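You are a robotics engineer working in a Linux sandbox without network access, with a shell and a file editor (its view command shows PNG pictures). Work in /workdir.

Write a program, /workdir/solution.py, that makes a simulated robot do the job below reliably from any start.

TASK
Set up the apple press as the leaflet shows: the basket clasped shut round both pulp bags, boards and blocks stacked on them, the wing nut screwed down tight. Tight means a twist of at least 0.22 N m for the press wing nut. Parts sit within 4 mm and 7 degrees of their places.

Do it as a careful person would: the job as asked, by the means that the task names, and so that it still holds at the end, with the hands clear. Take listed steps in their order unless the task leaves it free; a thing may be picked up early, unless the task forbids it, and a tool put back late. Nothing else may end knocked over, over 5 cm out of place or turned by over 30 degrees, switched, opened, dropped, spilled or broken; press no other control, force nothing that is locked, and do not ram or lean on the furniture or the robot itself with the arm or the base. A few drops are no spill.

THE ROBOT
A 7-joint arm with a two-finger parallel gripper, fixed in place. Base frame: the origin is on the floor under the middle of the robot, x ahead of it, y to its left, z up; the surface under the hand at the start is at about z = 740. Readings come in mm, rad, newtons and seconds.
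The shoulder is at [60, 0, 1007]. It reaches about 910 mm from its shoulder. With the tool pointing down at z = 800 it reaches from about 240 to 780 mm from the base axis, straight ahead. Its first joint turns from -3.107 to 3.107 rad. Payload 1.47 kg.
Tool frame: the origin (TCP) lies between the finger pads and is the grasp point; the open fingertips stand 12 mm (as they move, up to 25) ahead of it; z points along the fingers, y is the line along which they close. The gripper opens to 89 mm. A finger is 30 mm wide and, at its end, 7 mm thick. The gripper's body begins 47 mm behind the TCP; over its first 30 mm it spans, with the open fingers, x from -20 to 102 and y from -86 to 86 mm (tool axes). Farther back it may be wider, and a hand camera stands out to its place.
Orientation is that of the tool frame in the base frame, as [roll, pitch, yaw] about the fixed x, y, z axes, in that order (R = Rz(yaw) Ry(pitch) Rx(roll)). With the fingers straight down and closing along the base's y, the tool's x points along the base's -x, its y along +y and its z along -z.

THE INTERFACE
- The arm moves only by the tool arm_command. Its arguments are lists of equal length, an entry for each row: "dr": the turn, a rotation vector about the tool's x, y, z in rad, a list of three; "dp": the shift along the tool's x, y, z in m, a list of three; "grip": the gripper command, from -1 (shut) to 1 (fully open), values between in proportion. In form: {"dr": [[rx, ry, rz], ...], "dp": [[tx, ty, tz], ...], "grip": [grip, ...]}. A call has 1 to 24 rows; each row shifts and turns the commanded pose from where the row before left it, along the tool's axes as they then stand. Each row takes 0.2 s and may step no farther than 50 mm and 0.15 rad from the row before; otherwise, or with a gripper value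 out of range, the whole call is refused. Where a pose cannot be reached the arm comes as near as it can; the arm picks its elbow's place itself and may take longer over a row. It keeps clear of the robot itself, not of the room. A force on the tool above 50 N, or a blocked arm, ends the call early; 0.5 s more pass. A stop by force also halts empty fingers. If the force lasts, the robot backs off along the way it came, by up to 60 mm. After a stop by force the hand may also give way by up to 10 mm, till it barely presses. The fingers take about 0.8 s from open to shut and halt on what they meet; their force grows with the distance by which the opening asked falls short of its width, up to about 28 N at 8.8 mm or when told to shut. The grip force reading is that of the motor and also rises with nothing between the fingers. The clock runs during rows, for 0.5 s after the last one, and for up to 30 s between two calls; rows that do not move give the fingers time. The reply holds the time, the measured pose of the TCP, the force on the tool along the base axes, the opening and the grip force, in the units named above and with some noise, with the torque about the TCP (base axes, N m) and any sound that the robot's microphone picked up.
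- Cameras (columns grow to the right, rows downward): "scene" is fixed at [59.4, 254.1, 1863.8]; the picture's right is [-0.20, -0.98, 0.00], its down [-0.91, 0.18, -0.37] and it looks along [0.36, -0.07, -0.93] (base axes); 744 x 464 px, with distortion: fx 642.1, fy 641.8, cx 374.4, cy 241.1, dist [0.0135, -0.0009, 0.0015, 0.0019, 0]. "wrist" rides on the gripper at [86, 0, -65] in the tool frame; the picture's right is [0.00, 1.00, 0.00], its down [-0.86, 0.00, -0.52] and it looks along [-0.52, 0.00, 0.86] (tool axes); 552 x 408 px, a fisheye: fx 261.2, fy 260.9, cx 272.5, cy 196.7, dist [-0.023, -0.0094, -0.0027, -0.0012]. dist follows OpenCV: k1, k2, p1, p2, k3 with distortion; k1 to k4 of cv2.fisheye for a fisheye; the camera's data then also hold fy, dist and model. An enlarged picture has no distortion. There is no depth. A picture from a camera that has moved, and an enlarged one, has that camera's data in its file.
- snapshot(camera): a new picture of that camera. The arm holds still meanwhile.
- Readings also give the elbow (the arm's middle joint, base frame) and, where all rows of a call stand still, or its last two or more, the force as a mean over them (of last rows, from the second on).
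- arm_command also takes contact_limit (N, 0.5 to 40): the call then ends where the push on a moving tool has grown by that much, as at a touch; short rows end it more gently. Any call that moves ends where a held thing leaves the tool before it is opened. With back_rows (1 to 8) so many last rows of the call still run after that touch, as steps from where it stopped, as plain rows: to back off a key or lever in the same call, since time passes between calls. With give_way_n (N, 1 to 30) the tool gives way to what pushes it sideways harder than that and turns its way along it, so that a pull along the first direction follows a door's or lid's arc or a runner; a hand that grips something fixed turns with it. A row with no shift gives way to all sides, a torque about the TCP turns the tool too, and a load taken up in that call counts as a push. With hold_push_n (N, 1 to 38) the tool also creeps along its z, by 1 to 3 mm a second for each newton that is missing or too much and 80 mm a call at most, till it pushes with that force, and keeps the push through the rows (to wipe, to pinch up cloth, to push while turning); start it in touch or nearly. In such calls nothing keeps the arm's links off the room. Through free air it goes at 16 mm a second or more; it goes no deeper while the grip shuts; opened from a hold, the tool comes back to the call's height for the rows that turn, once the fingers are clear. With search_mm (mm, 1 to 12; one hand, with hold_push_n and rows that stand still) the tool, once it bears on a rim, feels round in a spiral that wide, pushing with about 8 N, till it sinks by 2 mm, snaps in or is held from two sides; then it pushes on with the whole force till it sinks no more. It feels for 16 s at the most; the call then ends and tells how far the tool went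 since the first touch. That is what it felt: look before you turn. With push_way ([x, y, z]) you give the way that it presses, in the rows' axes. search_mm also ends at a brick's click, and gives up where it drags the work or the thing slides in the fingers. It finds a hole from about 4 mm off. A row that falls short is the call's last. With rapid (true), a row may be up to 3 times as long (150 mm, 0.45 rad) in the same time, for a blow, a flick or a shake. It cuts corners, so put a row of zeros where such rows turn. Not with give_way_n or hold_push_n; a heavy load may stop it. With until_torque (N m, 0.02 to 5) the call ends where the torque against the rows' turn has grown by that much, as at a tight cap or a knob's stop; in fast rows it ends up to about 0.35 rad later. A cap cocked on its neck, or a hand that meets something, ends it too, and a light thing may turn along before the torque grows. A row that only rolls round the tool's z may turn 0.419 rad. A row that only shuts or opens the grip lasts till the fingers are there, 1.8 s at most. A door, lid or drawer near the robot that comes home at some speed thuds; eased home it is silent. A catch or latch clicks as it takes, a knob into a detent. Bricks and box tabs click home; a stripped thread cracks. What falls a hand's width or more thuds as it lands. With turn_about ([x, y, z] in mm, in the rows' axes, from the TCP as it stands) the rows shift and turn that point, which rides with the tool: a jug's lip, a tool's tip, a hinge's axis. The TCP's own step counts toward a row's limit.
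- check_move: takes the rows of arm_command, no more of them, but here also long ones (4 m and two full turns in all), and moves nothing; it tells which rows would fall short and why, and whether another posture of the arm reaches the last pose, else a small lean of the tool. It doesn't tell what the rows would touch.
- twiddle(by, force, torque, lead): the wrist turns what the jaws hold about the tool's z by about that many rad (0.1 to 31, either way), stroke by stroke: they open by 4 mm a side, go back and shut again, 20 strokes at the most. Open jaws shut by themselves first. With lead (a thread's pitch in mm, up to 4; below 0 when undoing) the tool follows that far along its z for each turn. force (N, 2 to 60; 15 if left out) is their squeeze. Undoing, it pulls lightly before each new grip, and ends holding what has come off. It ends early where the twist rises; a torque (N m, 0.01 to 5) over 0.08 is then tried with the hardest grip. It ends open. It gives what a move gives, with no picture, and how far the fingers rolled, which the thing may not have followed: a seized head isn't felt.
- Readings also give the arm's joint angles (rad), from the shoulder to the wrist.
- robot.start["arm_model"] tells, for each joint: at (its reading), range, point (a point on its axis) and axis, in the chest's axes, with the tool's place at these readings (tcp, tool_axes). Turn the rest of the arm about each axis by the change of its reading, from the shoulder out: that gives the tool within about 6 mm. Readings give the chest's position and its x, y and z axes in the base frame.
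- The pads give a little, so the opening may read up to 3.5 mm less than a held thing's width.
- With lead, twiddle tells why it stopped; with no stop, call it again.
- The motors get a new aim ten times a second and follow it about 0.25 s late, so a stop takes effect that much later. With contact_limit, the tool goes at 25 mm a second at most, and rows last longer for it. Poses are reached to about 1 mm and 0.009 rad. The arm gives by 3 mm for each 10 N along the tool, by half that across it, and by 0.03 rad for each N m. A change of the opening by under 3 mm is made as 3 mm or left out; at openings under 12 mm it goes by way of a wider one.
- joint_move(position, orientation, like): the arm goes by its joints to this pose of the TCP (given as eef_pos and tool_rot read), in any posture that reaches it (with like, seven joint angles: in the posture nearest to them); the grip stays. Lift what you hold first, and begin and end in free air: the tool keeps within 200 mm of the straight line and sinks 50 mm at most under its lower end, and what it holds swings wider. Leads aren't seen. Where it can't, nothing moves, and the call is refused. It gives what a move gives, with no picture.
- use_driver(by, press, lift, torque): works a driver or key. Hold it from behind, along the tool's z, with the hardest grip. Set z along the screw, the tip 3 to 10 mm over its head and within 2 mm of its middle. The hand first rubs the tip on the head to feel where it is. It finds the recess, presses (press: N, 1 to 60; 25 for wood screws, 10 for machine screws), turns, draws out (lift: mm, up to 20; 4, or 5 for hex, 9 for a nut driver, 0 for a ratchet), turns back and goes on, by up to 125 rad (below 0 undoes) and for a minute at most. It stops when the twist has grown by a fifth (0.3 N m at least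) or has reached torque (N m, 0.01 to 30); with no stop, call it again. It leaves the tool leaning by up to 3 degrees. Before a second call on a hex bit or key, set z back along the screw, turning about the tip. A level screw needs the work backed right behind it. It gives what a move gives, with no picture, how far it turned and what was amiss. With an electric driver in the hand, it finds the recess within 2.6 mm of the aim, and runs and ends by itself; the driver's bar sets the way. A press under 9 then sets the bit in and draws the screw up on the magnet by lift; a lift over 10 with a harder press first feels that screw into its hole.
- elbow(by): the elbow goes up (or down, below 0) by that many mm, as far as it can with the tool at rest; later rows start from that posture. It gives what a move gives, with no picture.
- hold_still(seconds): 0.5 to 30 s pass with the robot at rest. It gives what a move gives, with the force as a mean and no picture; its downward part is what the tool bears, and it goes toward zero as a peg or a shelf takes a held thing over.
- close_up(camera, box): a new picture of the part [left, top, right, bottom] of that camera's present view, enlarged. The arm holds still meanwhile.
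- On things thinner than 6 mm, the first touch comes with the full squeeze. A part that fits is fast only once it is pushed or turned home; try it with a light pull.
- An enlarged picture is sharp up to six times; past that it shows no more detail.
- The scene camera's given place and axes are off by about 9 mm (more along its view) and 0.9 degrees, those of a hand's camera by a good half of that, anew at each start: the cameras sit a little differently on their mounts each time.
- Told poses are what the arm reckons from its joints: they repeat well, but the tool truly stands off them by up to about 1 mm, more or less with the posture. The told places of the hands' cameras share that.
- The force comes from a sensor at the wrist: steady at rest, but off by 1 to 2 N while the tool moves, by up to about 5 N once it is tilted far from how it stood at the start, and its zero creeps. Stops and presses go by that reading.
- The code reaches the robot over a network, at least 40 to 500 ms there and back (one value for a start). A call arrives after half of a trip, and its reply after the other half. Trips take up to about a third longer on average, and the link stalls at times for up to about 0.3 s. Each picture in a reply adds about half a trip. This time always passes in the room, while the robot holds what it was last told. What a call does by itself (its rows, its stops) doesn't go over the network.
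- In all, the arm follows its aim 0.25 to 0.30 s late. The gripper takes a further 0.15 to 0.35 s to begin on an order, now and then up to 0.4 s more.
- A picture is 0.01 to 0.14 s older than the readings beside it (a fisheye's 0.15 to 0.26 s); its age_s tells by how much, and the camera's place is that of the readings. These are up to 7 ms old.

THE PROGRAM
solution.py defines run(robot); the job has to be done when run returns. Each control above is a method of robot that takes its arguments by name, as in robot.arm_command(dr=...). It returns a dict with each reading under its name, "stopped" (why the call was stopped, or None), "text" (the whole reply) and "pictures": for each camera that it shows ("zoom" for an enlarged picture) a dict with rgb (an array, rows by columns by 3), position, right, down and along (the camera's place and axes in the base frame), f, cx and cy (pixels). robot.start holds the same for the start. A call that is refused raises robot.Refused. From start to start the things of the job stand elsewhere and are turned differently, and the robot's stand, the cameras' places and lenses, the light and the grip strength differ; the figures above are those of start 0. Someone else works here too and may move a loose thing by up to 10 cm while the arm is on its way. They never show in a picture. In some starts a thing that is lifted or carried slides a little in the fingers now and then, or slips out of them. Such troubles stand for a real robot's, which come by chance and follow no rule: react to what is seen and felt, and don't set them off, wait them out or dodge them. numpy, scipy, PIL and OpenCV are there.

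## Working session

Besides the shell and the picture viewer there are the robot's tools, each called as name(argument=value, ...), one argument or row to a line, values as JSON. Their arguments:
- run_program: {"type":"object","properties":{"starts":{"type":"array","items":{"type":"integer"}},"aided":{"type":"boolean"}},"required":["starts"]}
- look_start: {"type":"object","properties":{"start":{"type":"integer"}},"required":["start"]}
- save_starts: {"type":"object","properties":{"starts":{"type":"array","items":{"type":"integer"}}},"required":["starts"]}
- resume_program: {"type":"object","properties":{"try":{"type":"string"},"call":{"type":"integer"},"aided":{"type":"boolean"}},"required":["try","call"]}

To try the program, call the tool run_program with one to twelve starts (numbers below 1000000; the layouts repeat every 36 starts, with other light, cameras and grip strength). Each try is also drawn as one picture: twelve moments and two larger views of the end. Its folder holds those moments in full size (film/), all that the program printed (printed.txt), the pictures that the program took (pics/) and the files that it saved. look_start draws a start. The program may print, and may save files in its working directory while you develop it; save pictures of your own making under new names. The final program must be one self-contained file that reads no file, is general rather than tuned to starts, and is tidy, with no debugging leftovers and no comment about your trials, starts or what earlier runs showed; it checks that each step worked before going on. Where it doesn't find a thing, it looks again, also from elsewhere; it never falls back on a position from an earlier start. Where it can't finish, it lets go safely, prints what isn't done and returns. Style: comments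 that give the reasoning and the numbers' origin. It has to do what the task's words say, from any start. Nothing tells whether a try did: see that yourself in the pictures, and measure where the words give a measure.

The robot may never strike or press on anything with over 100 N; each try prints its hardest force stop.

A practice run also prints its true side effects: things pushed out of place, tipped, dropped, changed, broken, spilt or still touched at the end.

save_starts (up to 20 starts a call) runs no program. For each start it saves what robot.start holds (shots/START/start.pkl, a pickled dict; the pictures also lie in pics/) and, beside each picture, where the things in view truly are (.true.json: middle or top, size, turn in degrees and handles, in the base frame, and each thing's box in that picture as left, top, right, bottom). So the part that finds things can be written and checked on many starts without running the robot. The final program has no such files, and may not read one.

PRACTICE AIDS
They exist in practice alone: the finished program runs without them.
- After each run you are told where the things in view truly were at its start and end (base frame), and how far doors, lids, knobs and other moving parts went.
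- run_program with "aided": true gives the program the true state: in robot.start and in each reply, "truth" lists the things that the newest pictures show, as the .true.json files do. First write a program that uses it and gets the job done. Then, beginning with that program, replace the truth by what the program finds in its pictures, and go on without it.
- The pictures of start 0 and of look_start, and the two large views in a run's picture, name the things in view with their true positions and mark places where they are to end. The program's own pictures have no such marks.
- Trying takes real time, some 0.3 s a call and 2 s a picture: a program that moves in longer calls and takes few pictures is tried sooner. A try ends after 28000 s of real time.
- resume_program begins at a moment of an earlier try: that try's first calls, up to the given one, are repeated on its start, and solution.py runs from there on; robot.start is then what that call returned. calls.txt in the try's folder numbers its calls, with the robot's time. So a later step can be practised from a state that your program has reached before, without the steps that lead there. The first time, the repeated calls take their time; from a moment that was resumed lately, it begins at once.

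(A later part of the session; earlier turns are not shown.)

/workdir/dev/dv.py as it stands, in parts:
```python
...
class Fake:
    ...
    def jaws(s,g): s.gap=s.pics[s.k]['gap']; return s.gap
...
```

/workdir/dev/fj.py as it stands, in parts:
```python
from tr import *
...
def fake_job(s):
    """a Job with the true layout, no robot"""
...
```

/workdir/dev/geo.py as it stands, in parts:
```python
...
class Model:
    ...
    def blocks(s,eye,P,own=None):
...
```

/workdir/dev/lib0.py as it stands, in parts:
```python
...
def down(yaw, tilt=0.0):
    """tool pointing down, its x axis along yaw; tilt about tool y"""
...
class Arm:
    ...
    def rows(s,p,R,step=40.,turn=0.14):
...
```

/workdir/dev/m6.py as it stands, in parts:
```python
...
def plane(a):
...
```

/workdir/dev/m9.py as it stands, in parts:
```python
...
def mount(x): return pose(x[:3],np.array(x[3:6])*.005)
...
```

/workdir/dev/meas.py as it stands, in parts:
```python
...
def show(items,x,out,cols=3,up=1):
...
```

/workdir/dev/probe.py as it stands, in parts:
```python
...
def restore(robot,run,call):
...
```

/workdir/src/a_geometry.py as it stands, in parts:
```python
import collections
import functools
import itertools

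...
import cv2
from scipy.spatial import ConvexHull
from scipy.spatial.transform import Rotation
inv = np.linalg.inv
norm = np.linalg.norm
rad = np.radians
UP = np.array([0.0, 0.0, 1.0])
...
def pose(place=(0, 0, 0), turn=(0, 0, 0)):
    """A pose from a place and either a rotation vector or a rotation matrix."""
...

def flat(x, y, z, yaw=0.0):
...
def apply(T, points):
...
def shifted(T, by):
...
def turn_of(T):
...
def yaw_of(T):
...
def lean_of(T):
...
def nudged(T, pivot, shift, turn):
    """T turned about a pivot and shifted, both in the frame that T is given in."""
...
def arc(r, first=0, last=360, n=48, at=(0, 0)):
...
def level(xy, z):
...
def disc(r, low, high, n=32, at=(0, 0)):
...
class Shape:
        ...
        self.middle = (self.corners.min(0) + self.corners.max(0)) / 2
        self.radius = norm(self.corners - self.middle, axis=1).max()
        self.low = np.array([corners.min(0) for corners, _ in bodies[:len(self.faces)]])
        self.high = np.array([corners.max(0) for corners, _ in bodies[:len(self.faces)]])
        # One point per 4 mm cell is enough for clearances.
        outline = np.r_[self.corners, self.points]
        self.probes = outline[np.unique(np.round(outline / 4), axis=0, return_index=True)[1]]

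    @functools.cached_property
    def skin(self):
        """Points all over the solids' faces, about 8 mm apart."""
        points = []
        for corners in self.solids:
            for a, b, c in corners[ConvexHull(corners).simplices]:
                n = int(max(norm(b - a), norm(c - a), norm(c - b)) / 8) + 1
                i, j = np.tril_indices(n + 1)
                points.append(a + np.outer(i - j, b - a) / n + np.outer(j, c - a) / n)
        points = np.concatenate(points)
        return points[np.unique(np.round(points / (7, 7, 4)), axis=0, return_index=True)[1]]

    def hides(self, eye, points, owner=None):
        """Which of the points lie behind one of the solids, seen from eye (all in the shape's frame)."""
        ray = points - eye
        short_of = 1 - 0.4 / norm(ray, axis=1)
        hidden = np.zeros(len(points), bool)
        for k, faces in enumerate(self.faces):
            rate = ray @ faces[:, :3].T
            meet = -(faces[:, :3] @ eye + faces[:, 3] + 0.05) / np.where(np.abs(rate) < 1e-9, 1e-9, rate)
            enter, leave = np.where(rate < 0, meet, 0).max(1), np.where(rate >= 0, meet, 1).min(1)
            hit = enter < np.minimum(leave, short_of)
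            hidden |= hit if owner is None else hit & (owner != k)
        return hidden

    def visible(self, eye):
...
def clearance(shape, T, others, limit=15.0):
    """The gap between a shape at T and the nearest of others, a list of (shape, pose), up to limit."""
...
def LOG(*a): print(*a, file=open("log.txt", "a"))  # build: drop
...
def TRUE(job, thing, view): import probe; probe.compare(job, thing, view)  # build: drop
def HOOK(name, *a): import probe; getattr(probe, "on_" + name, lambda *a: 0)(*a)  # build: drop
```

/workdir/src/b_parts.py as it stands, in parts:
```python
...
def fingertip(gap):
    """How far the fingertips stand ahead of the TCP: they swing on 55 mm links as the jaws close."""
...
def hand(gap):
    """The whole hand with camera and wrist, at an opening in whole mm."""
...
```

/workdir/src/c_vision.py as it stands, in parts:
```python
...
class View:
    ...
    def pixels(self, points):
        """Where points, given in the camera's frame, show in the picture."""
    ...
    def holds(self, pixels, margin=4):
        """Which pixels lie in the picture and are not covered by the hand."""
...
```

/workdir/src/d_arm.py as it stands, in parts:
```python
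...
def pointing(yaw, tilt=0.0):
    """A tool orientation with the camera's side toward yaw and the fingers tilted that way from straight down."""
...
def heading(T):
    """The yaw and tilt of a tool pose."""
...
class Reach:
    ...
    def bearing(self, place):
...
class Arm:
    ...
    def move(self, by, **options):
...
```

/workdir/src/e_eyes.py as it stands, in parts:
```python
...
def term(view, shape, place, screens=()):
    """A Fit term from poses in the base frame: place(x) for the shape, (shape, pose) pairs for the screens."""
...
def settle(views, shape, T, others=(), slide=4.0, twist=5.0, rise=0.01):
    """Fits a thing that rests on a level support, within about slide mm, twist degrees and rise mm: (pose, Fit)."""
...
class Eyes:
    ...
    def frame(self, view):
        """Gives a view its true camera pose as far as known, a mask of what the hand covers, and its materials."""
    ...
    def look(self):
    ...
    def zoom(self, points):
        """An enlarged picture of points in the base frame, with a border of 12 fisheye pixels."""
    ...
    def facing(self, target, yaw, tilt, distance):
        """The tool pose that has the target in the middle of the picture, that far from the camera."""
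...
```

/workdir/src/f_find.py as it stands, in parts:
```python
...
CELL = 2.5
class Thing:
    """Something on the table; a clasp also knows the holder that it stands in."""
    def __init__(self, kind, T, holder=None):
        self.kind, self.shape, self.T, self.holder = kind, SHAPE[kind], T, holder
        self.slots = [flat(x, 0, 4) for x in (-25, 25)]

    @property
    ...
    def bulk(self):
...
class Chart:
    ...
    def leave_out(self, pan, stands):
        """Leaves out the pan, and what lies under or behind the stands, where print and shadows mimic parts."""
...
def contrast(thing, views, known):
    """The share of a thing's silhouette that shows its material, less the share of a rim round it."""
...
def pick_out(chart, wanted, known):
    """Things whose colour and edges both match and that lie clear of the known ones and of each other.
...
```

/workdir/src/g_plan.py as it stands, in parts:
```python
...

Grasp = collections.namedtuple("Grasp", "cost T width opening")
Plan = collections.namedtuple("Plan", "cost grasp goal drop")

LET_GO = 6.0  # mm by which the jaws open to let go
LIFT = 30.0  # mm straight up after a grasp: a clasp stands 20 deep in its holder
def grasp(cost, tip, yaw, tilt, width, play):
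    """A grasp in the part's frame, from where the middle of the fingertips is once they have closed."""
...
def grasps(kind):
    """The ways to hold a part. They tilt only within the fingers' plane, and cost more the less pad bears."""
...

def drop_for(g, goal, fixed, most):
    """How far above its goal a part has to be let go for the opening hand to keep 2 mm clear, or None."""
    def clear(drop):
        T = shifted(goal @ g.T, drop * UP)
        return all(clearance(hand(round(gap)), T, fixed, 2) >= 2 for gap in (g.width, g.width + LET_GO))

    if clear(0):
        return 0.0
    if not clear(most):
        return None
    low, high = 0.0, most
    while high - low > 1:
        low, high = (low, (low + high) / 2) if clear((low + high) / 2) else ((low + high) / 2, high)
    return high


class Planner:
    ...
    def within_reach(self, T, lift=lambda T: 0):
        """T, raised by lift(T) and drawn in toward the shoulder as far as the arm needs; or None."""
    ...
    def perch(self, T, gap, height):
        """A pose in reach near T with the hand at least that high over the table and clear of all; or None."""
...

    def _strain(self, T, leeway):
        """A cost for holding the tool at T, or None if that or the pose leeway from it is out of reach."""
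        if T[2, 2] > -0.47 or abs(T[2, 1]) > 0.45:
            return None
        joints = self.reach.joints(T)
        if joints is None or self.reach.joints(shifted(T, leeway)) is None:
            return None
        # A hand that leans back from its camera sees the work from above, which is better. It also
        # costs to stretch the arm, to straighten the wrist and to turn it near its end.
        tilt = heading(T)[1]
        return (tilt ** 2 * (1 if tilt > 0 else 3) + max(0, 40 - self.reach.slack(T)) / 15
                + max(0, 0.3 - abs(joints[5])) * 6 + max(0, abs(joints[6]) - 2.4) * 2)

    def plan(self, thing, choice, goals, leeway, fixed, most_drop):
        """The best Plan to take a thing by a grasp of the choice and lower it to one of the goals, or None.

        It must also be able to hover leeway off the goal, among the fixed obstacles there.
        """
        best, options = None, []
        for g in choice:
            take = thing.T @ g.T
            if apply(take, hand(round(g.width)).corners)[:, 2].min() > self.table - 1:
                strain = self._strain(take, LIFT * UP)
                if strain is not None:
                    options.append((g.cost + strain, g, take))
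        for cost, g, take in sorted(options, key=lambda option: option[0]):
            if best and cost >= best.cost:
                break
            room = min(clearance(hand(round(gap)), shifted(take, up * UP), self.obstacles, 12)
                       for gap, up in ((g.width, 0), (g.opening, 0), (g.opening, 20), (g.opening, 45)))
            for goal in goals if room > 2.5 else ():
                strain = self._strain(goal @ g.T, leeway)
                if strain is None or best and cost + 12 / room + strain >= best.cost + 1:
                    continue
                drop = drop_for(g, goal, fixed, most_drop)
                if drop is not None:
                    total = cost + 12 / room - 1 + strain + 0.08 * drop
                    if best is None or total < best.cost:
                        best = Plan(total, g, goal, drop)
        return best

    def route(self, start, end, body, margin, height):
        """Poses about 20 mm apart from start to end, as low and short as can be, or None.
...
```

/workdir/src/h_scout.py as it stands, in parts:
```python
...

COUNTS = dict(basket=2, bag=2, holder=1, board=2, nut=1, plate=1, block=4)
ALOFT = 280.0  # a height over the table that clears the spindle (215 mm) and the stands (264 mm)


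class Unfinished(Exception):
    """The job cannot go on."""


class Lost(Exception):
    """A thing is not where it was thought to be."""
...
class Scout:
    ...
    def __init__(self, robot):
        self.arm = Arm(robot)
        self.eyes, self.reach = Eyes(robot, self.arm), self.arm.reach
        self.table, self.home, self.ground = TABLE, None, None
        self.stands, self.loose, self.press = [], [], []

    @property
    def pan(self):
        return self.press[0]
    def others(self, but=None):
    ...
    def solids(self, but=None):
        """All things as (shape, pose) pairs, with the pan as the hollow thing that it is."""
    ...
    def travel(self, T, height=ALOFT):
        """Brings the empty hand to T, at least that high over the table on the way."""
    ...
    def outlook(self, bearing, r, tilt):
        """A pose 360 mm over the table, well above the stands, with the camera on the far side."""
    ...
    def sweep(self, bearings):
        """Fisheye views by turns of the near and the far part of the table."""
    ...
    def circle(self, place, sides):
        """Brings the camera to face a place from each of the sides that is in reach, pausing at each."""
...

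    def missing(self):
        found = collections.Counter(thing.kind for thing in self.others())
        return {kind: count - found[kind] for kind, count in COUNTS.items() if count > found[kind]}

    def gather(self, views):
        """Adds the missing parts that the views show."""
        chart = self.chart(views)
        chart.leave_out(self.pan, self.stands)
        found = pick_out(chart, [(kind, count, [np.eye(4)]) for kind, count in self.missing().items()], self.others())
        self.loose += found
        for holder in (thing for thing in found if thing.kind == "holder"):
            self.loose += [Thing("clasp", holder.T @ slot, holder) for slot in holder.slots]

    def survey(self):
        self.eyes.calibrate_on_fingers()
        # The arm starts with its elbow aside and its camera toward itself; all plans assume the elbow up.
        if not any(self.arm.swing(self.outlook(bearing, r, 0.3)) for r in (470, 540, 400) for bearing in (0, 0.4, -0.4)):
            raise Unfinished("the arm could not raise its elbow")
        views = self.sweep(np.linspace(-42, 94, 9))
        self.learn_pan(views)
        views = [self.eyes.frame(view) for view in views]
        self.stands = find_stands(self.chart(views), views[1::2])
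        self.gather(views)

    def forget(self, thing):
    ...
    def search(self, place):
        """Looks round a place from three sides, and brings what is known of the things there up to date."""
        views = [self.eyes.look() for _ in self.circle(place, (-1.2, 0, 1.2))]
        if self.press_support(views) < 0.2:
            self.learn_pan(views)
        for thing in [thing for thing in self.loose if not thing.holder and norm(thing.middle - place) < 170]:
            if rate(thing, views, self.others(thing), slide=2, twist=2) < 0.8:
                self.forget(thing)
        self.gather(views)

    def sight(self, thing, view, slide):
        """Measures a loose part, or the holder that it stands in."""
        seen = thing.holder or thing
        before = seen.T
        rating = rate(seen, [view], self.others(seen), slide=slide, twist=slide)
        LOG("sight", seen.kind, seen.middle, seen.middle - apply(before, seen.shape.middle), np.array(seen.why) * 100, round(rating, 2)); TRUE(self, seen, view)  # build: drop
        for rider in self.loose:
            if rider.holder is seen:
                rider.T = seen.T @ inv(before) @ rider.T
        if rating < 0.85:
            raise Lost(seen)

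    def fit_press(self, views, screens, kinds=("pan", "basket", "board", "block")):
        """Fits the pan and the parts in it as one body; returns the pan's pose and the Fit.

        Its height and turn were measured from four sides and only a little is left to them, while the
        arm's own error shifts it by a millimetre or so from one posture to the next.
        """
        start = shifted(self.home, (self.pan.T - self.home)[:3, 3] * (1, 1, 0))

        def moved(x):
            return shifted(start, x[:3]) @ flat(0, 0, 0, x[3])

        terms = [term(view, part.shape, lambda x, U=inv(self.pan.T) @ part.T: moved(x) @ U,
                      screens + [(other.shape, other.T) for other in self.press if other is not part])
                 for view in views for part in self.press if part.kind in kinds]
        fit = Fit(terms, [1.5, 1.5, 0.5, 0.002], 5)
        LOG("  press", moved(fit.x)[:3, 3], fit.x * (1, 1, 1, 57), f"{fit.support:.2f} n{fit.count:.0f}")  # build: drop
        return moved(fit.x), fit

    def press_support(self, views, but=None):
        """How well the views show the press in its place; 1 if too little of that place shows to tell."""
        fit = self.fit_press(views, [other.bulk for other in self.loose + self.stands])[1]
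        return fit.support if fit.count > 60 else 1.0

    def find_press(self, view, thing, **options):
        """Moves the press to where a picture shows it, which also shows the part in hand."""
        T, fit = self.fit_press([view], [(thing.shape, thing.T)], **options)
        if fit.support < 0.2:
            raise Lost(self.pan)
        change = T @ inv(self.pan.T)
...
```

```bash
cd /workdir; export OMP_NUM_THREADS=1 OPENBLAS_NUM_THREADS=1; cp -r src tmp/src_ctx4
python - <<'E'
def sub(p,a,b):
    s=open(p).read(); assert s.count(a)==1,(p,a,s.count(a)); open(p,'w').write(s.replace(a,b))
def cut(p,a,b,new):
    s=open(p).read(); i=s.index(a); j=s.index(b,i); open(p,'w').write(s[:i]+new+s[j:])
p='/workdir/src/g_plan.py'
sub(p,'''Grasp = collections.namedtuple("Grasp", "cost T width opening")
''','''# T is the tool's pose in the part's frame; skew is how the part turns to the jaws as they close.
Grasp = collections.namedtuple("Grasp", "cost T width opening skew", defaults=[np.eye(4)])
''')
cut(p,'@functools.cache\ndef slanting_grasps','def drop_for','''@functools.cache
def fetching_grasps(kind):
    """More ways to hold a part, good enough to fetch it from the end of the arm's reach or to roll it upright."""
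    found = list(grasps(kind))
    middling = [g for g in found if kind in ("bag", "board", "block") and abs(apply(g.T, fingertip(g.width) * UP)[0]) < 1]
    for g, yaw, roll in itertools.product(middling, rad([0, 15, -15, 30, -30]), rad([0, 8, -8])):
        skew = nudged(np.eye(4), apply(g.T, fingertip(g.width) * UP), np.zeros(3), (roll, 0, yaw))
        opening = min(g.opening + 60 * abs(yaw) + 30 * abs(roll), FULL_GAP)
        if (yaw or roll) and clearance(hand(round(opening)), skew @ g.T, [(SHAPE[kind], np.eye(4))], 4) > 3.5:
            found.append(Grasp(g.cost + 6 * yaw ** 2 + 60 * roll ** 2, g.T, g.width, opening, skew))
    if kind == "block":
        # By its ends and aslant, so that a quarter turn in the fingers' plane rolls it over.
        for yaw, tilt in itertools.product(rad([90, -90]), rad([35, -35, 45, -45, 55, -55, 125, -125, 135, -135, 145, -145])):
            found.append(grasp(4, SHAPE[kind].middle - 3 * pointing(yaw, tilt)[:, 2], yaw, tilt, 84, 7))
    return found


''')
cut(p,'    def _strain','        # A hand that leans','''    def _strain(self, T, gap, leeway):
        """A cost for holding the tool at T, or None if that or the pose leeway from it is out of reach."""
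        if T[2, 2] > -0.47 or abs(T[2, 1]) > 0.45 or apply(T, hand(round(gap)).corners)[:, 2].min() < self.table - 1:
            return None
        joints = self.reach.joints(T)
        if joints is None or self.reach.joints(shifted(T, leeway)) is None:
            return None
''')
cut(p,'            take = thing.T @ g.T\n','        for cost, g, take in sorted','''            take = thing.T @ g.skew @ g.T
            strain = self._strain(take, g.width, LIFT * UP)
            if strain is not None:
                options.append((g.cost + strain, g, take))
''')
sub(p,'strain = self._strain(goal @ g.T, leeway)','strain = self._strain(goal @ g.T, g.width, leeway)')

p='/workdir/src/h_scout.py'
sub(p,'COUNTS = dict(basket=2, bag=2, holder=1, board=2, nut=1, plate=1, block=4)\n','COUNTS = dict(basket=2, bag=2, holder=1, clasp=2, board=2, nut=1, plate=1, block=4)\n')
sub(p,'''class Unfinished(Exception):''','''def rolled(kind, T, turn):
    """The pose of a part that has rolled over from T, by a turn in its own frame, and rests as low as before."""
    shape = SHAPE[kind]
    U = T @ nudged(np.eye(4), shape.middle, np.zeros(3), turn)
    return shifted(U, (apply(T, shape.corners)[:, 2].min() - apply(U, shape.corners)[:, 2].min()) * UP)


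class Unfinished(Exception):''')
sub(p,'''        self.stands, self.loose, self.press = [], [], []
''','''        self.stands, self.loose, self.press = [], [], []
        # How each kind of part may rest on the table; a clasp cannot stand without its holder.
        self.rests = {kind: [np.eye(4)] for kind in COUNTS} | dict(clasp=[rolled("clasp", np.eye(4), (0, np.pi / 2, 0))])
''')
cut(p,'    def missing(self)','    def survey','''    def gather(self, views):
        """Adds the missing parts that the views show."""
        chart = self.chart(views)
        chart.leave_out(self.pan, self.stands)
        known = collections.Counter(thing.kind for thing in self.others())
        known["clasp"] += 2 * (not known["holder"])
        wanted = [(kind, count - known[kind], self.rests[kind]) for kind, count in COUNTS.items() if count > known[kind]]
        found = pick_out(chart, wanted, self.others())
        self.loose += found
        for holder in (thing for thing in found if thing.kind == "holder"):
            self.loose += [Thing("clasp", holder.T @ flat(x, 0, 4), holder) for x in (-25, 25)]

''')
sub(p,'''        if self.press_support(views) < 0.2:
''','''        if self.pan_gone(views):
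''')
cut(p,'    def sight(self','    def fit_press','''    def sight(self, thing, view, slide):
        """Measures a loose part, or the holder that it stands in."""
        seen = thing.holder or thing
        before, screens = seen.T, [other.bulk for other in self.others(seen)]
        starts = [before] + [rolled("block", before, (np.pi / 2, 0, 0))] * (len(self.rests[seen.kind]) > 1)
        seen.T, fit = max((settle([view], seen.shape, T, screens, slide, slide) for T in starts),
                          key=lambda entry: entry[1].support)
        LOG("sight", seen.kind, seen.middle, seen.middle - apply(before, seen.shape.middle), f"{contrast(seen, [view], self.others(seen)):.2f} {fit.support:.2f}"); TRUE(self, seen, view)  # build: drop
        for rider in self.loose:
            if rider.holder is seen:
                rider.T = seen.T @ inv(before) @ rider.T
        # Colours shift in the hand's own shade, so well matching edges are proof enough.
        unseen = fit.support < 0.45 and contrast(seen, [view], self.others(seen)) + 0.7 * fit.support < 0.85
        if unseen or lean_of(inv(before) @ seen.T) > 1:
            raise Lost(seen)

    def free_spots(self, thing):
        """Places on the table in easy reach, the roomy ones near a thing first."""
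        low, _, top = self.ground
        inland = cv2.distanceTransform(np.pad(top, 1).astype(np.uint8), cv2.DIST_L2, 5)[1:-1, 1:-1] * CELL > 70
        spots = np.argwhere(inland[::10, ::10]) * 10 * CELL + low
        spots = spots[np.abs(norm(spots - self.reach.shoulder[:2], axis=1) - 480) < 140]
        taken = np.concatenate([apply(other.T, other.bulk[0].skin)[:, :2] for other in self.others(thing)])
        room = KDTree(taken).query(spots)[0] - norm((thing.shape.corners - thing.shape.middle)[:, :2], axis=1).max()
        order = np.argsort(norm(spots - thing.middle[:2], axis=1) - 6 * np.minimum(room, 60))
        return spots[order[room[order] > 15]]

''')
cut(p,'    def press_support','        if fit.support < 0.2:','''    def pan_gone(self, views):
        """Whether the views show enough of the pan's place to tell that it is not there."""
        fit = self.fit_press(views, [other.bulk for other in self.loose + self.stands], ["pan"])[1]
        return fit.count > 150 and fit.support < 0.25

    def find_press(self, views, thing, **options):
        """Moves the press to where pictures show it, which also show a part that is being put in."""
        T, fit = self.fit_press(views, [(thing.shape, thing.T)], **options)
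''')
sub('/workdir/src/f_find.py','''        self.slots = [flat(x, 0, 4) for x in (-25, 25)]
''','')
sub('/workdir/src/a_geometry.py','import ConvexHull','import ConvexHull, KDTree')
E
cat > src/i_job.py <<'E'
from h_scout import *  # build: drop


# ---------------------------------------------------------------- taking and carrying

class Hold:
    """A part in the jaws, with its pose T in the tool's frame and the tool's pose where it was taken."""

    def __init__(self, thing, g, tool):
        self.thing, self.grasp, self.source = thing, g, tool
        self.first = self.T = inv(tool) @ thing.T @ g.skew
        self.body = np.r_[hand(round(g.width)).skin, apply(self.T, thing.shape.skin)]
        # Flat pads let a part slide and swing in their plane. Curved parts are only pinched along a
        # line, so they also twist about what was upright when they were taken, by up to 5 degrees.
        upright = tool[2, :3]
        self.axes = np.array([np.cross((0, 1, 0), upright), (0, 1, 0), upright]).T
        twist = dict(basket=0.03, nut=0.03, bag=0.06, board=0.06).get(thing.kind, 0.01)
        self.play = np.array([2, 0.5 + 12 * twist, 2, 0.012, 0.05, twist])

    def slid(self, x):
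        return nudged(self.first, fingertip(self.grasp.width) * UP, x[:3], self.axes @ x[3:])


class Porter(Scout):
    """Takes parts, carries them and sets them down."""

    def __init__(self, robot):
        super().__init__(robot)
        self.hold = None

    def check_hold(self):
        """Keeps the held part's pose up to date, and notices by the closing jaws if it has slipped out."""
        thing = self.hold.thing
        thing.T = self.arm.T @ self.hold.T
        if self.arm.gap < self.hold.grasp.width / 2 or "left the tool" in (self.arm.stopped or ""):
            LOG("SLIP", thing.kind, thing.middle)  # build: drop
            self.hold = None
            self.forget(thing)
            if thing.kind == "block":
                self.rests["block"] = [np.eye(4), rolled("block", np.eye(4), (np.pi / 2, 0, 0))]
            raise Lost(thing)

    def follow(self, way, **options):
        stopped = self.arm.go(*way, **options)
        self.check_hold()
        if stopped:
            raise Lost(self.hold.thing)

    def grip(self, thing, g, take):
        """Brings the tool from just above a part down to take, grips the part and lifts it."""
        arm, opening = self.arm, self.arm.gap
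        arm.go(shifted(take, LIFT * UP))
        if arm.go(take, step=4, contact_limit=5) and arm.T[2, 3] > take[2, 3] + 4:
            raise Lost(thing.holder or thing)
        if abs(arm.jaws(0) - g.width) > 4:
            arm.jaws(opening)
            self.forget(thing)
            raise Lost(thing)
        self.hold, thing.holder = Hold(thing, g, arm.T), None
        self.follow([shifted(arm.aim, LIFT * UP)], step=8)

    def take(self, thing, g):
        """Looks at a loose part, grips it and lifts it."""
        self.arm.jaws(g.opening)
        tool = thing.T @ g.skew @ g.T
        lookout = self.planner().perch(self.eyes.facing(thing.middle, *heading(tool), 300), g.opening, 235)
        if lookout is None:
            raise Unfinished(f"no view of the {thing.kind} is in reach")
        self.travel(lookout, 235)
        view = self.eyes.look()
        if self.pan_gone([view]):
            raise Lost(self.pan)
        self.sight(thing, view, 4)
        # A last look from just above, since the part may have been moved while the arm came down.
        self.travel(shifted(thing.T @ g.skew @ g.T, LIFT * UP), 0)
        seen = thing.holder or thing
        self.sight(thing, self.eyes.zoom(apply(seen.T, seen.shape.corners)), 2.5)
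        self.grip(thing, g, thing.T @ g.skew @ g.T)

    def way_to(self, T):
        """A low way for the tool with its part to T, or as near to it as the arm reaches."""
        planner = self.planner(self.hold.thing)
        end = planner.within_reach(T)
        way = None if end is None else planner.route(self.arm.aim, end, self.hold.body, 14, 25)
        if way is None:
            raise Unfinished(f"no way to carry the {self.hold.thing.kind} was found")
        return way

    def shows_press(self, T):
        """Whether the camera would see a good part of the pan's rim, with the tool and the held part at T."""
        points = apply(inv(T) @ self.pan.T, level(arc(90, n=24), 57))
        inside = self.eyes.first.holds(self.eyes.first.pixels(apply(inv(self.eyes.mount), points)), 20)
        eye = self.eyes.mount[:3, 3]
        behind = self.hold.thing.shape.hides(apply(inv(self.hold.T), eye), apply(inv(self.hold.T), points))
        return (inside & ~behind).mean() > 0.4

    def carry(self, goal):
        """Carries the part to the press, with a look at the pan on the way, before it could strike a moved one."""
        way = self.way_to(goal @ inv(self.hold.T))
        showing = [k for k, T in enumerate(way[:-1]) if self.shows_press(T)]
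        # The pan's radius, 100 mm that it may have been moved, and half a basket.
        afar = [k for k in showing if norm(way[k][:2, 3] - self.pan.T[:2, 3]) > 270]
        for k in afar[-1:] or showing[:1]:
            self.follow(way[:k + 1], step=25)
            way = way[k + 1:]
            if self.pan_gone([self.eyes.zoom(apply(self.pan.T, self.pan.shape.corners))]):
                raise Lost(self.pan)
        self.follow(way, step=25)

    def let_go(self):
        self.hold = None
        self.arm.jaws(self.arm.gap + LET_GO)
        self.arm.move(LIFT * UP, step=8)

    def set_down(self, T):
        """Brings the tool over T, lowers the part till it touches, and lets go."""
        self.follow(self.way_to(shifted(T, LIFT * UP)), step=25)
        self.arm.go(shifted(T, -4 * UP), step=2, contact_limit=4)
        self.check_hold()
        self.let_go()

    def fetch(self, thing):
        """Sets a part upright on a free spot in easy reach."""
        middle = thing.shape.middle
        spots = self.free_spots(thing)[::6] if thing.kind != "clasp" else []
        for spot in spots[:4]:
            goals = [flat(*spot, self.table, yaw) @ flat(-middle[0], -middle[1], 0) @ turn
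                     for yaw in rad(np.arange(0, 360, 30)) for turn in upturns(thing.kind)]
            plan = self.planner(thing).plan(thing, fetching_grasps(thing.kind), goals, LIFT * UP, self.solids(thing), 0)
            if plan:
                LOG("== fetch", thing.kind, spot, f"cost {plan.cost:.1f}", np.degrees(turn_of(plan.grasp.skew)), np.degrees(heading(thing.T @ plan.grasp.skew @ plan.grasp.T)))  # build: drop
                self.take(thing, plan.grasp)
                self.set_down(plan.goal @ inv(self.hold.T))
                thing.T = plan.goal
                return
        raise Unfinished(f"no way to take the {thing.kind} was found")


def upturns(kind):
    """A part as it is and, if it looks the same so, upside down."""
    return [np.eye(4)] + [rolled(kind, np.eye(4), (0, np.pi, 0))] * (kind in ("bag", "board", "block"))


def symmetries(kind):
    """The turns after which a part looks the same."""
    step = dict(plate=30, nut=30, clasp=180, block=180).get(kind, 360)
    return [flat(0, 0, 0, rad(a)) @ turn for a in range(0, 360, step) for turn in upturns(kind)]


# ---------------------------------------------------------------- the job

# What goes where, in the leaflet's order: a kind of part and its seats in the pan's frame. Halves are
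# aimed outward by half their play, so that they clear each other, the keys and the spindle.
HALF_TURN = flat(0, 0, 0, np.pi)
STEPS = [(kind, [seat] if kind in ("plate", "nut") else [seat, HALF_TURN @ seat]) for kind, seat in [
    ("basket", flat(0, 1.3, FLOOR)), ("clasp", flat(EYE_X, 0, 98)), ("bag", flat(0, 0.8, FLOOR)),
    ("board", flat(0, 1.4, 130)), ("block", flat(21, 0, 144, np.pi / 2)), ("block", flat(0, 21, 164)),
    ("plate", flat(0, 0, 184)), ("nut", flat(0, 0, SPINDLE_TOP - 2))]]
# How high over its seat a part is lined up: about 10 mm over the rim, eye or spindle that it has to pass.
HOVER = dict(basket=24, clasp=35, bag=104, board=18, block=12, plate=41, nut=12)
# How far a part may be let go over its seat where the fingers do not fit into the basket or between blocks.
MOST_DROP = dict(bag=33, board=5, block=3)
# Where to aim, one try after the other, when a part lands on a rim: the play is only about 1 mm each way.
RETRIES = [(0, 0), (0, 1), (0, -1), (1.3, 0), (-1.3, 0), (1, 1.8), (-1, -1.8)]
NUT_SEAT, PITCH = 200.0, 1.75  # the plate's top, and the lead of the M12 spindle
TIGHT = 0.33  # N m: half as much again as the 0.22 asked for, since the reading is good to only 0.03


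class Job(Porter):
    """Builds up the press."""

    def __init__(self, robot):
        super().__init__(robot)
        self.steps, self.faults = [(kind, list(seats)) for kind, seats in STEPS], []

    def look_at(self, thing, seat, spindle):
        """An enlarged picture of a part and of its seat with 20 mm round it, and maybe of the spindle's top."""
        corners = thing.shape.corners
        around = corners + 20 * np.sign(corners - thing.shape.middle) * (1, 1, 0)
        top = disc(10, SPINDLE_TOP, SPINDLE_TOP, 4 * spindle)
        return self.eyes.zoom(np.r_[apply(thing.T, corners), apply(self.pan.T, np.r_[apply(seat, around), top])])

    def measure(self, seat):
        """Finds the held part and the press in one picture, so that the camera's errors cancel."""
        self.check_hold()
        hold, thing = self.hold, self.hold.thing
        on_spindle = thing.kind in ("plate", "nut")
        view = self.look_at(thing, seat, on_spindle)
        terms = [term(view, thing.shape, lambda x: view.tool @ hold.slid(x), self.solids(thing))]
        fit = Fit(terms, hold.play, 8)
        if fit.support < 0.4:
            # It may have slid in the fingers.
            fit = max(fit, Fit(terms, hold.play * (3, 1, 3, 1, 3, 1), 20), key=lambda fit: fit.support)
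        hold.T = hold.slid(fit.x)
        thing.T = view.tool @ hold.T
        LOG("  held", fit.x * (1, 1, 1, 57, 57, 57), f"{fit.support:.2f} n{fit.count:.0f}")  # build: drop
        self.find_press([view], thing, ["pan"] if on_spindle else ["pan", "basket", "board", "block"])
        TRUE(self, thing, view)  # build: drop

    def line_up(self, seat):
        """Hovers the part right over its seat, given in the pan's frame."""
        thing = self.hold.thing
        for _ in range(4):
            self.measure(seat)
            hover = shifted(self.pan.T @ seat, HOVER[thing.kind] * UP)
            off = norm((apply(hover, thing.shape.corners) - apply(thing.T, thing.shape.corners))[:, :2], axis=1).max()
            self.arm.go(hover @ inv(self.hold.T), step=10, rest=2)
            if off < 2.5:
                break

    def lower(self, goal, drop):
        """Lowers the part till it touches or is drop over its goal; returns whether it got there."""
        kind, put = self.hold.thing.kind, shifted(goal @ inv(self.hold.T), drop * UP)
        # Only the clasp has to push, to draw the eyes onto its prongs. More force swings a part in the fingers.
        limit = 6 if kind in ("clasp", "bag") else 3
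        if self.arm.aim[2, 3] < put[2, 3] + 45 or not self.arm.go(shifted(put, 40 * UP), step=4, contact_limit=limit):
            self.check_hold()
            self.arm.go(put if drop else shifted(put, -6 * UP), step=1.5, contact_limit=limit)
        self.check_hold()
        short = self.arm.T[2, 3] - put[2, 3]
        LOG("  lowered", (self.arm.T - put)[:3, 3], "drop", round(drop, 1), bool(self.arm.stopped))  # build: drop
        # Rims, keys and eyes stand 6 mm or more over a seat; a board is let go before it is that far in.
        return not self.arm.stopped if kind == "board" else short < 3.5

    def insert(self, seat, drop):
        """Lowers the held part into its seat, aiming a little differently each time that it lands on a rim."""
        kind = self.hold.thing.kind
        for x, y in RETRIES:
            aim = seat @ flat(x, y, 0)
            self.line_up(aim)
            if self.lower(self.pan.T @ aim, drop):
                return
            self.arm.go(shifted(self.pan.T @ aim @ inv(self.hold.T), HOVER[kind] * UP), step=8)
        raise Unfinished(f"a {kind} would not go into its place")

    def inspect(self, thing, seat):
        """Measures a part that has been let go; returns by what shift and how many degrees it is off its seat.

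        Seen from straight over the spindle, its place does not depend on any height; a second view tells those.
        """
        thing.T = self.pan.T @ seat
        views = [self.look_at(thing, seat, False)]
        R = pointing(heading(self.arm.aim)[0], 0.26)
        above = self.planner().perch(pose(apply(self.pan.T, 370 * UP) - R @ self.eyes.mount[:3, 3], R), self.arm.gap, 235)
        if above is not None:
            self.travel(above, 0)
            views.append(self.look_at(thing, seat, True))
        self.find_press(views, thing, ["pan"])
        goal = self.pan.T @ seat
        middle = apply(goal, thing.shape.middle)
        terms = [term(view, thing.shape, lambda x: nudged(goal, middle, x[:3], x[3:]), self.solids(thing)) for view in views]
        fit = Fit(terms, [1.5, 1.5, 1.2, 0.02, 0.02, 0.3 if thing.kind == "nut" else 0.03], 7)
        if fit.support < 0.4:
            fit = max(fit, Fit(terms, [6, 6, 4, 0.05, 0.05, 0.3], 22), key=lambda fit: fit.support)
        thing.T = nudged(goal, middle, fit.x[:3], fit.x[3:])
        LOG("  seated", fit.x * (1, 1, 1, 57, 57, 57), f"{fit.support:.2f} n{fit.count:.0f}"); TRUE(self, thing, views[-1])  # build: drop
        if fit.support < 0.2:
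            raise Lost(thing)
        return fit.x[:3], np.degrees(norm(fit.x[3:5] if thing.kind in ("plate", "nut") else fit.x[3:]))

    def seat(self, thing, plan):
        """Brings a part to its seat, checks it there, and takes it again if it does not sit well."""
        seat, kind = inv(self.pan.T) @ plan.goal, thing.kind
        outward = (apply(plan.goal, thing.shape.middle) - self.pan.T[:3, 3]) * (1, 1, 0)
        if kind in ("plate", "nut"):
            # A part for the spindle first waits aside, so that the camera sees the spindle's top past it.
            outward = -(plan.goal @ plan.grasp.T)[:3, 0] * (1, 1, 0) * 1.4
        else:
            outward /= norm(outward)
        self.take(thing, plan.grasp)
        self.carry(shifted(plan.goal, 40 * outward + (HOVER[kind] + 8) * UP))
        aim = seat
        for tries_left in (2, 1, 0):
            try:
                self.insert(aim, plan.drop)
            except Lost:
                # A part that has slipped out over its seat may well have landed in it.
                if self.hold:
                    raise
                self.arm.jaws(plan.grasp.width + LET_GO)
                self.arm.move(LIFT * UP, step=8)
            else:
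                if kind == "nut":
                    seat = self.tighten()
                self.let_go()
            shift, turn = self.inspect(thing, seat)
            # Only blocks lie free, and so are held to half the 4 mm allowed; the others are guided by their seats.
            good = norm(shift[:2]) < (2 if kind == "block" else 3.3) and abs(shift[2]) < 3 and turn < 4
            drop = max(0, plan.drop - shift[2])
            if good or kind == "nut" or drop > 6 or not tries_left:
                break
            take = shifted(thing.T @ plan.grasp.T, drop * UP)
            self.travel(shifted(take, LIFT * UP), 0)
            self.grip(thing, plan.grasp, take)
            if kind == "block" and norm(shift) < 5:
                aim = shifted(aim, -0.5 * (inv(self.pan.T)[:3, :3] @ shift) * (1, 1, 0))
        if abs(shift[2]) > 5:
            raise Unfinished(f"a {kind} is not down in its place")
        if norm(shift) > 4 or turn > 7:
            self.faults.append(f"a {kind} sits {norm(shift):.1f} mm and {turn:.0f} degrees off its place")

    def screw(self, angle, step, rest=0, **options):
        """Turns the tool clockwise round the spindle; returns why it was stopped, or None."""
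        axis, count = inv(self.arm.aim) @ pose(self.pan.T[:3, 3]), int(abs(angle) / step) + 1
        return self.arm.rows([axis @ flat(0, 0, 0, -angle / count) @ inv(axis)] * count + [np.eye(4)] * rest, **options)

    def tighten(self):
        """Runs the nut down by half turns and tightens it; returns its pose in the pan's frame."""
        arm, g = self.arm, self.hold.grasp
        height, zero = arm.T[2, 3], arm.torque[2]
        seated = height - (self.hold.thing.T[2, 3] - self.pan.T[2, 3] - NUT_SEAT)
        # From the spindle's top it is 15 mm at the most, or 17 half turns.
        for _ in range(24):
            angle = 2.0 - arm.joints[6]
            height = max(seated, height - PITCH * angle / (2 * np.pi))
            # A light push lets the thread catch. Running free, the twist stays under 0.06 N m.
            if self.screw(angle, 0.135, hold_push_n=4, until_torque=0.1):
                arm.aim = arm.T
                while arm.joints[6] < 2.85:
                    self.screw(0.03, 0.02, rest=2)
                    LOG("slow", arm.joints[6].round(2).item(), (arm.torque[2] - zero).round(2).item(), round(arm.T[2, 3] - seated, 1))  # build: drop
                    if arm.torque[2] - zero > TIGHT:
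                        return flat(0, 0, NUT_SEAT, yaw_of(inv(self.pan.T) @ arm.T @ inv(g.T)))
            LOG("stroke", arm.joints[6].round(2).item(), (arm.torque[2] - zero).round(2).item(), round(arm.T[2, 3] - seated, 1), round(height - seated, 1))  # build: drop
            # The open fingers rise over the wings, go back by half a turn and grip the hub again.
            self.hold = None
            again = pose((*self.pan.T[:2, 3], height), pointing(heading(arm.T)[0] + np.pi))
            arm.aim = arm.T
            arm.jaws(g.opening)
            arm.rows([pose((0, 0, -12))] * 2 + [pose(turn=(0, 0, -np.pi / 8))] * 8)
            arm.go(shifted(again, 24 * UP), again, step=10)
            zero = arm.torque[2]
            if abs(arm.jaws(0) - g.width) > 6:
                raise Unfinished("the nut could not be gripped again")
        raise Unfinished("the nut did not get tight")

    # ------------------------------------------------------------ the steps

    def plan(self, thing, seat):
        """A Plan for a part to a seat in the pan's frame, or None."""
        goal, choice = self.pan.T @ seat, grasps(thing.kind)
        if thing.kind == "board":
            # A board fits its basket half with only 1.5 mm to spare, so it goes by where that half stands.
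            half = min((part for part in self.press if part.kind == "basket"),
                       key=lambda part: norm(part.middle - apply(goal, thing.shape.middle)))
            goal = flat(*apply(half.T, (0, 0.2, 0))[:2], goal[2, 3], yaw_of(half.T))
        elif thing.kind == "nut":
            choice = [g for g in choice if g.T[2, 2] < -0.999]
        plan = self.planner(thing).plan(thing, choice, [goal @ turn for turn in symmetries(thing.kind)],
                                        HOVER[thing.kind] * UP, self.solids(thing), MOST_DROP.get(thing.kind, 0))
        if plan and thing.kind == "nut":
            # With the wrist wound back, the first stroke takes the nut well onto its thread.
            wrist = self.reach.joints(plan.goal @ plan.grasp.T)[6]
            plan = plan._replace(goal=plan.goal @ flat(0, 0, 0, wrist + 2.2))
        return plan

    def fill(self, kind, seats):
        """Works toward filling one of the seats with the nearest part of the kind."""
        things = [thing for thing in self.loose if thing.kind == kind]
        if not things:
            # A clasp may still be in its holder, and is counted again with it.
            self.loose = [thing for thing in self.loose if (kind, thing.kind) != ("clasp", "holder")]
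            self.gather(self.sweep(np.linspace(86, -34, 8)))
            if kind not in (thing.kind for thing in self.loose):
                raise Unfinished(f"a {kind} was not found")
            return
        thing = min(things, key=lambda thing: norm(thing.middle - self.pan.middle))
        plans = [(plan, k) for k, seat in enumerate(seats) if (plan := self.plan(thing, seat))]
        if not plans:
            self.fetch(thing)
            return
        plan, k = min(plans, key=lambda entry: entry[0].cost)
        LOG("==", kind, f"cost {plan.cost:.1f} drop {plan.drop:.0f}", np.degrees(heading(thing.T @ plan.grasp.T)), np.degrees(heading(plan.goal @ plan.grasp.T)), plan.grasp.T[:3, 3])  # build: drop
        self.seat(thing, plan)
        del seats[k]
        self.forget(thing)
        self.press.append(thing)

    def put_back(self):
        """Sets the part in hand, if any, down where it was taken."""
        if self.hold:
            with contextlib.suppress(Lost):
                self.set_down(self.hold.source)

    def work(self):
        for kind, seats in self.steps:
            for _ in range(12):
                if seats:
                    HOOK("step", self)  # build: drop
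                    try:
                        self.fill(kind, seats)
                    except Lost as lost:
                        LOG("LOST", lost.thing.kind)  # build: drop
                        self.put_back()
                        self.arm.move(LIFT * UP, step=8)
                        self.search(np.r_[lost.thing.middle[:2], self.table + 30])
            if seats:
                raise Unfinished(f"a {kind} did not stay in its place")

    def leave(self):
        """Frees the hand without letting anything fall, and takes it up and away from the work."""
        with contextlib.suppress(Unfinished):
            self.put_back()
        if self.hold:
            self.arm.move(-300 * UP, step=4, contact_limit=4)
        if self.arm.grip < -0.99:
            self.let_go()
        with contextlib.suppress(Unfinished):
            self.travel(self.outlook(self.reach.bearing(self.arm.T[:3, 3]), 330, 0.3))


def run(robot):
    job = Job(robot)
    try:
        job.survey()
        job.work()
    except Unfinished as trouble:
        print(f"Stopped, since {trouble}.")
    job.leave()
    for fault in job.faults + [f"{len(seats)} x {kind} not in place" for kind, seats in job.steps if seats]:
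        print("Not done:", fault)
E
python - <<'E'
def sub(p,a,b):
    s=open(p).read(); assert s.count(a)==1,(p,a,s.count(a)); open(p,'w').write(s.replace(a,b))
sub('/workdir/src/a_geometry.py','import collections\n','import collections\nimport contextlib\n')
p='/workdir/src/h_scout.py'
sub(p,'def fit_press(self, views, screens, kinds=("pan", "basket", "board", "block")):','def fit_press(self, views, screens, kinds):')
sub(p,'def find_press(self, views, thing, **options):','def find_press(self, views, thing, kinds):')
sub(p,'[(thing.shape, thing.T)], **options)','[(thing.shape, thing.T)], kinds)')
sub(p,'''        views = [self.eyes.look() for _ in self.circle(place, (-1.2, 0, 1.2))]
''','''        self.arm.jaws(FULL_GAP)
        views = [self.eyes.look() for _ in self.circle(place, (-1.2, 0, 1.2))]
''')
E
cat > solution.py <<'E'
import sys,traceback,os; sys.path[:0]=['/workdir/src','/workdir/dev']
import i_job, probe
def run(robot):
    try:
        r=open('/workdir/dev/resume.txt').read().split()
        if r:
            job=probe.restore(probe.Spy(robot),r[0],int(r[1])); job.survey=lambda:None; i_job.Job=lambda robot:job
        i_job.run(probe.Spy(robot))
    except Exception as e: i_job.LOG(traceback.format_exc()); print('FAILED',repr(e))
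E
cd dev; cat > t13.py <<'E'
from fj import *
class Done(Exception): pass
for s,kind in ((8,'bag'),(18,'bag'),(15,'block'),(23,'block'),(0,'nut'),(9,'nut'),(2,'side')):
    j=fake_job(s); side=kind=='side'; kind='block' if side else kind
    c=sorted([t for t in j.loose if t.kind==kind],key=lambda t:-norm(t.middle[:2]-(60,0))); t=c[1] if s==18 else c[0]
    if side: t.T=rolled('block',t.T,(np.pi/2,0,0))
    def take(thing,g): print(s,kind,thing.middle,'skew',np.degrees(turn_of(g.skew)),np.degrees(heading(thing.T@g.skew@g.T)),g.width,g.opening,round(time.time()-t0,1)); raise Done
    j.take=take; t0=time.time(); i_job.LOG=print
    try: j.fetch(t)
    except Done: pass
    except Unfinished as e: print(s,e)
E
python t13.py
```

```text
== fetch bag [500. 400.] cost 1.8 [ 0.  0. 15.] [-6. 45.]
8 bag [562.2 589.6 785.2] skew [ 0.  0. 15.] [-6. 45.] 44.0 73.70796326794897 4.3
== fetch bag [425. 250.] cost 1.5 [  0.   0. -15.] [122.  30.]
18 bag [512.4 568.5 785.2] skew [  0.   0. -15.] [122.  30.] 43.999998339882055 73.70796160783102 4.7
== fetch block [675. -75.] cost 2.2 [-8.  0.  0.] [94.   8.1]
15 block [783.  87. 750.] skew [-8.  0.  0.] [94.   8.1] 24 42.18879020478639 5.8
== fetch block [ 475. -450.] cost 1.7 [  0.   0. -15.] [20. 30.]
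23 block [ 560. -528.  750.] skew [  0.   0. -15.] [20. 30.] 24 53.70796326794896 3.8
== fetch nut [650.   0.] cost 0.1 [0. 0. 0.] [-117.    8.]
0 nut [334. -12. 752.] skew [0. 0. 0.] [-117.    8.] 31 45 0.3
== fetch nut [675. -25.] cost 0.2 [0. 0. 0.] [54. -8.]
9 nut [336.  31. 752.] skew [0. 0. 0.] [54. -8.] 31 45 0.2
== fetch block [ 600. -200.] cost 6.1 [0. 0. 0.] [-81. -35.]
2 block [ 575. -147.  752.] skew [0. 0. 0.] [-81. -35.] 84 88.8 0.5
```

run_program(
  starts=[0,8],
  aided=true,
)

```text
start 0: the program ran to its end; ended at 279 s after 95 calls; force stops 0; side effects: none; picture: runs/020_start0/film.png
truly, at the start (base frame, mm): press pan middle [499.0, 162.0, 847.0], turned -90.0 degrees; basket half middle [454.0, 396.0, 787.0], turned -87.0 degrees; steel clasp middle [521.0, -236.0, 769.0], turned -106.0 degrees; apple pulp bag middle [574.0, 514.0, 784.0], turned -21.0 degrees; half-moon board middle [298.0, 348.0, 747.0], turned -82.0 degrees; basket half middle [588.0, 367.0, 787.0], turned -86.0 degrees; steel clasp middle [507.0, -284.0, 769.0], turned -106.0 degrees; apple pulp bag middle [367.0, 399.0, 784.0], turned -90.0 degrees; half-moon board middle [415.0, 565.0, 747.0], turned 166.0 degrees; press block middle [409.0, -142.0, 750.0], turned 133.0 degrees; press block middle [455.0, 10.0, 750.0], turned 4.0 degrees; press block middle [385.0, -251.0, 750.0], turned -30.0 degrees; press block middle [442.0, -348.0, 750.0], turned -171.0 degrees; thrust plate middle [552.0, -118.0, 748.0], turned 98.0 degrees; press wing nut middle [334.0, -12.0, 752.0], turned 63.0 degrees
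truly, at the end (base frame, mm): press pan middle [499.0, 162.0, 847.0], turned -90.0 degrees; basket half middle [454.0, 396.0, 787.0], turned -87.0 degrees; steel clasp middle [521.0, -236.0, 769.0], turned -106.0 degrees; apple pulp bag middle [574.0, 514.0, 784.0], turned -21.0 degrees; half-moon board middle [298.0, 348.0, 747.0], turned -82.0 degrees; basket half middle [588.0, 368.0, 787.0], turned -84.0 degrees; steel clasp middle [507.0, -284.0, 769.0], turned -106.0 degrees; apple pulp bag middle [367.0, 399.0, 784.0], turned -90.0 degrees; half-moon board middle [415.0, 565.0, 747.0], turned 166.0 degrees; press block middle [409.0, -142.0, 750.0], turned 133.0 degrees; press block middle [455.0, 10.0, 750.0], turned 4.0 degrees; press block middle [385.0, -251.0, 750.0], turned -30.0 degrees; press block middle [442.0, -348.0, 750.0], turned -171.0 degrees; thrust plate middle [552.0, -118.0, 748.0], turned 98.0 degrees; press wing nut middle [334.0, -12.0, 752.0], turned 63.0 degrees
Stopped, since a basket would not go into its place.
Not done: 2 x basket not in place
Not done: 2 x clasp not in place
Not done: 2 x bag not in place
Not done: 2 x board not in place
Not done: 2 x block not in place
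Not done: 2 x block not in place
Not done: 1 x plate not in place
Not done: 1 x nut not in place

start 8: the program ran to its end; ended at 666 s after 262 calls; force stops 0; side effects: none; picture: runs/020_start8/film.png
truly, at the start (base frame, mm): press pan middle [551.0, 100.0, 847.0], turned -90.0 degrees; basket half middle [318.0, 104.0, 787.0], turned 160.0 degrees; steel clasp middle [570.0, -312.0, 769.0], turned -83.0 degrees; apple pulp bag middle [425.0, 658.0, 784.0], turned 10.0 degrees; half-moon board middle [413.0, 256.0, 747.0], turned -155.0 degrees; basket half middle [629.0, 345.0, 787.0], turned -95.0 degrees; steel clasp middle [576.0, -361.0, 769.0], turned -83.0 degrees; apple pulp bag middle [562.0, 589.0, 784.0], turned -21.0 degrees; half-moon board middle [402.0, 488.0, 747.0], turned 166.0 degrees; press block middle [508.0, -43.0, 750.0], turned -26.0 degrees; press block middle [495.0, -285.0, 750.0], turned 58.0 degrees; press block middle [609.0, -108.0, 750.0], turned -32.0 degrees; press block middle [470.0, -138.0, 750.0], turned 68.0 degrees; thrust plate middle [381.0, -74.0, 748.0], turned -69.0 degrees; press wing nut middle [416.0, -359.0, 752.0], turned 92.0 degrees
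truly, at the end (base frame, mm): press pan middle [551.0, 100.0, 847.0], turned -90.0 degrees; basket half middle [527.0, 100.0, 829.0], turned 89.0 degrees; steel clasp middle [560.0, 171.0, 863.0], turned 88.0 degrees; apple pulp bag middle [591.0, 100.0, 826.0], turned -92.0 degrees; half-moon board middle [413.0, 257.0, 747.0], turned -157.0 degrees; basket half middle [592.0, 99.0, 829.0], turned -91.0 degrees; steel clasp middle [559.0, 28.0, 863.0], turned -91.0 degrees; apple pulp bag middle [530.0, 97.0, 826.0], turned 91.0 degrees; half-moon board middle [402.0, 488.0, 747.0], turned 166.0 degrees; press block middle [508.0, -43.0, 750.0], turned -26.0 degrees; press block middle [495.0, -285.0, 750.0], turned 58.0 degrees; press block middle [609.0, -108.0, 750.0], turned -32.0 degrees; press block middle [470.0, -138.0, 750.0], turned 68.0 degrees; thrust plate middle [381.0, -74.0, 748.0], turned -69.0 degrees; press wing nut middle [416.0, -359.0, 752.0], turned 92.0 degrees
Stopped, since a board would not go into its place.
Not done: a bag sits 4.9 mm and 3 degrees off its place
Not done: 2 x board not in place
Not done: 2 x block not in place
Not done: 2 x block not in place
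Not done: 1 x plate not in place
Not done: 1 x nut not in place
```

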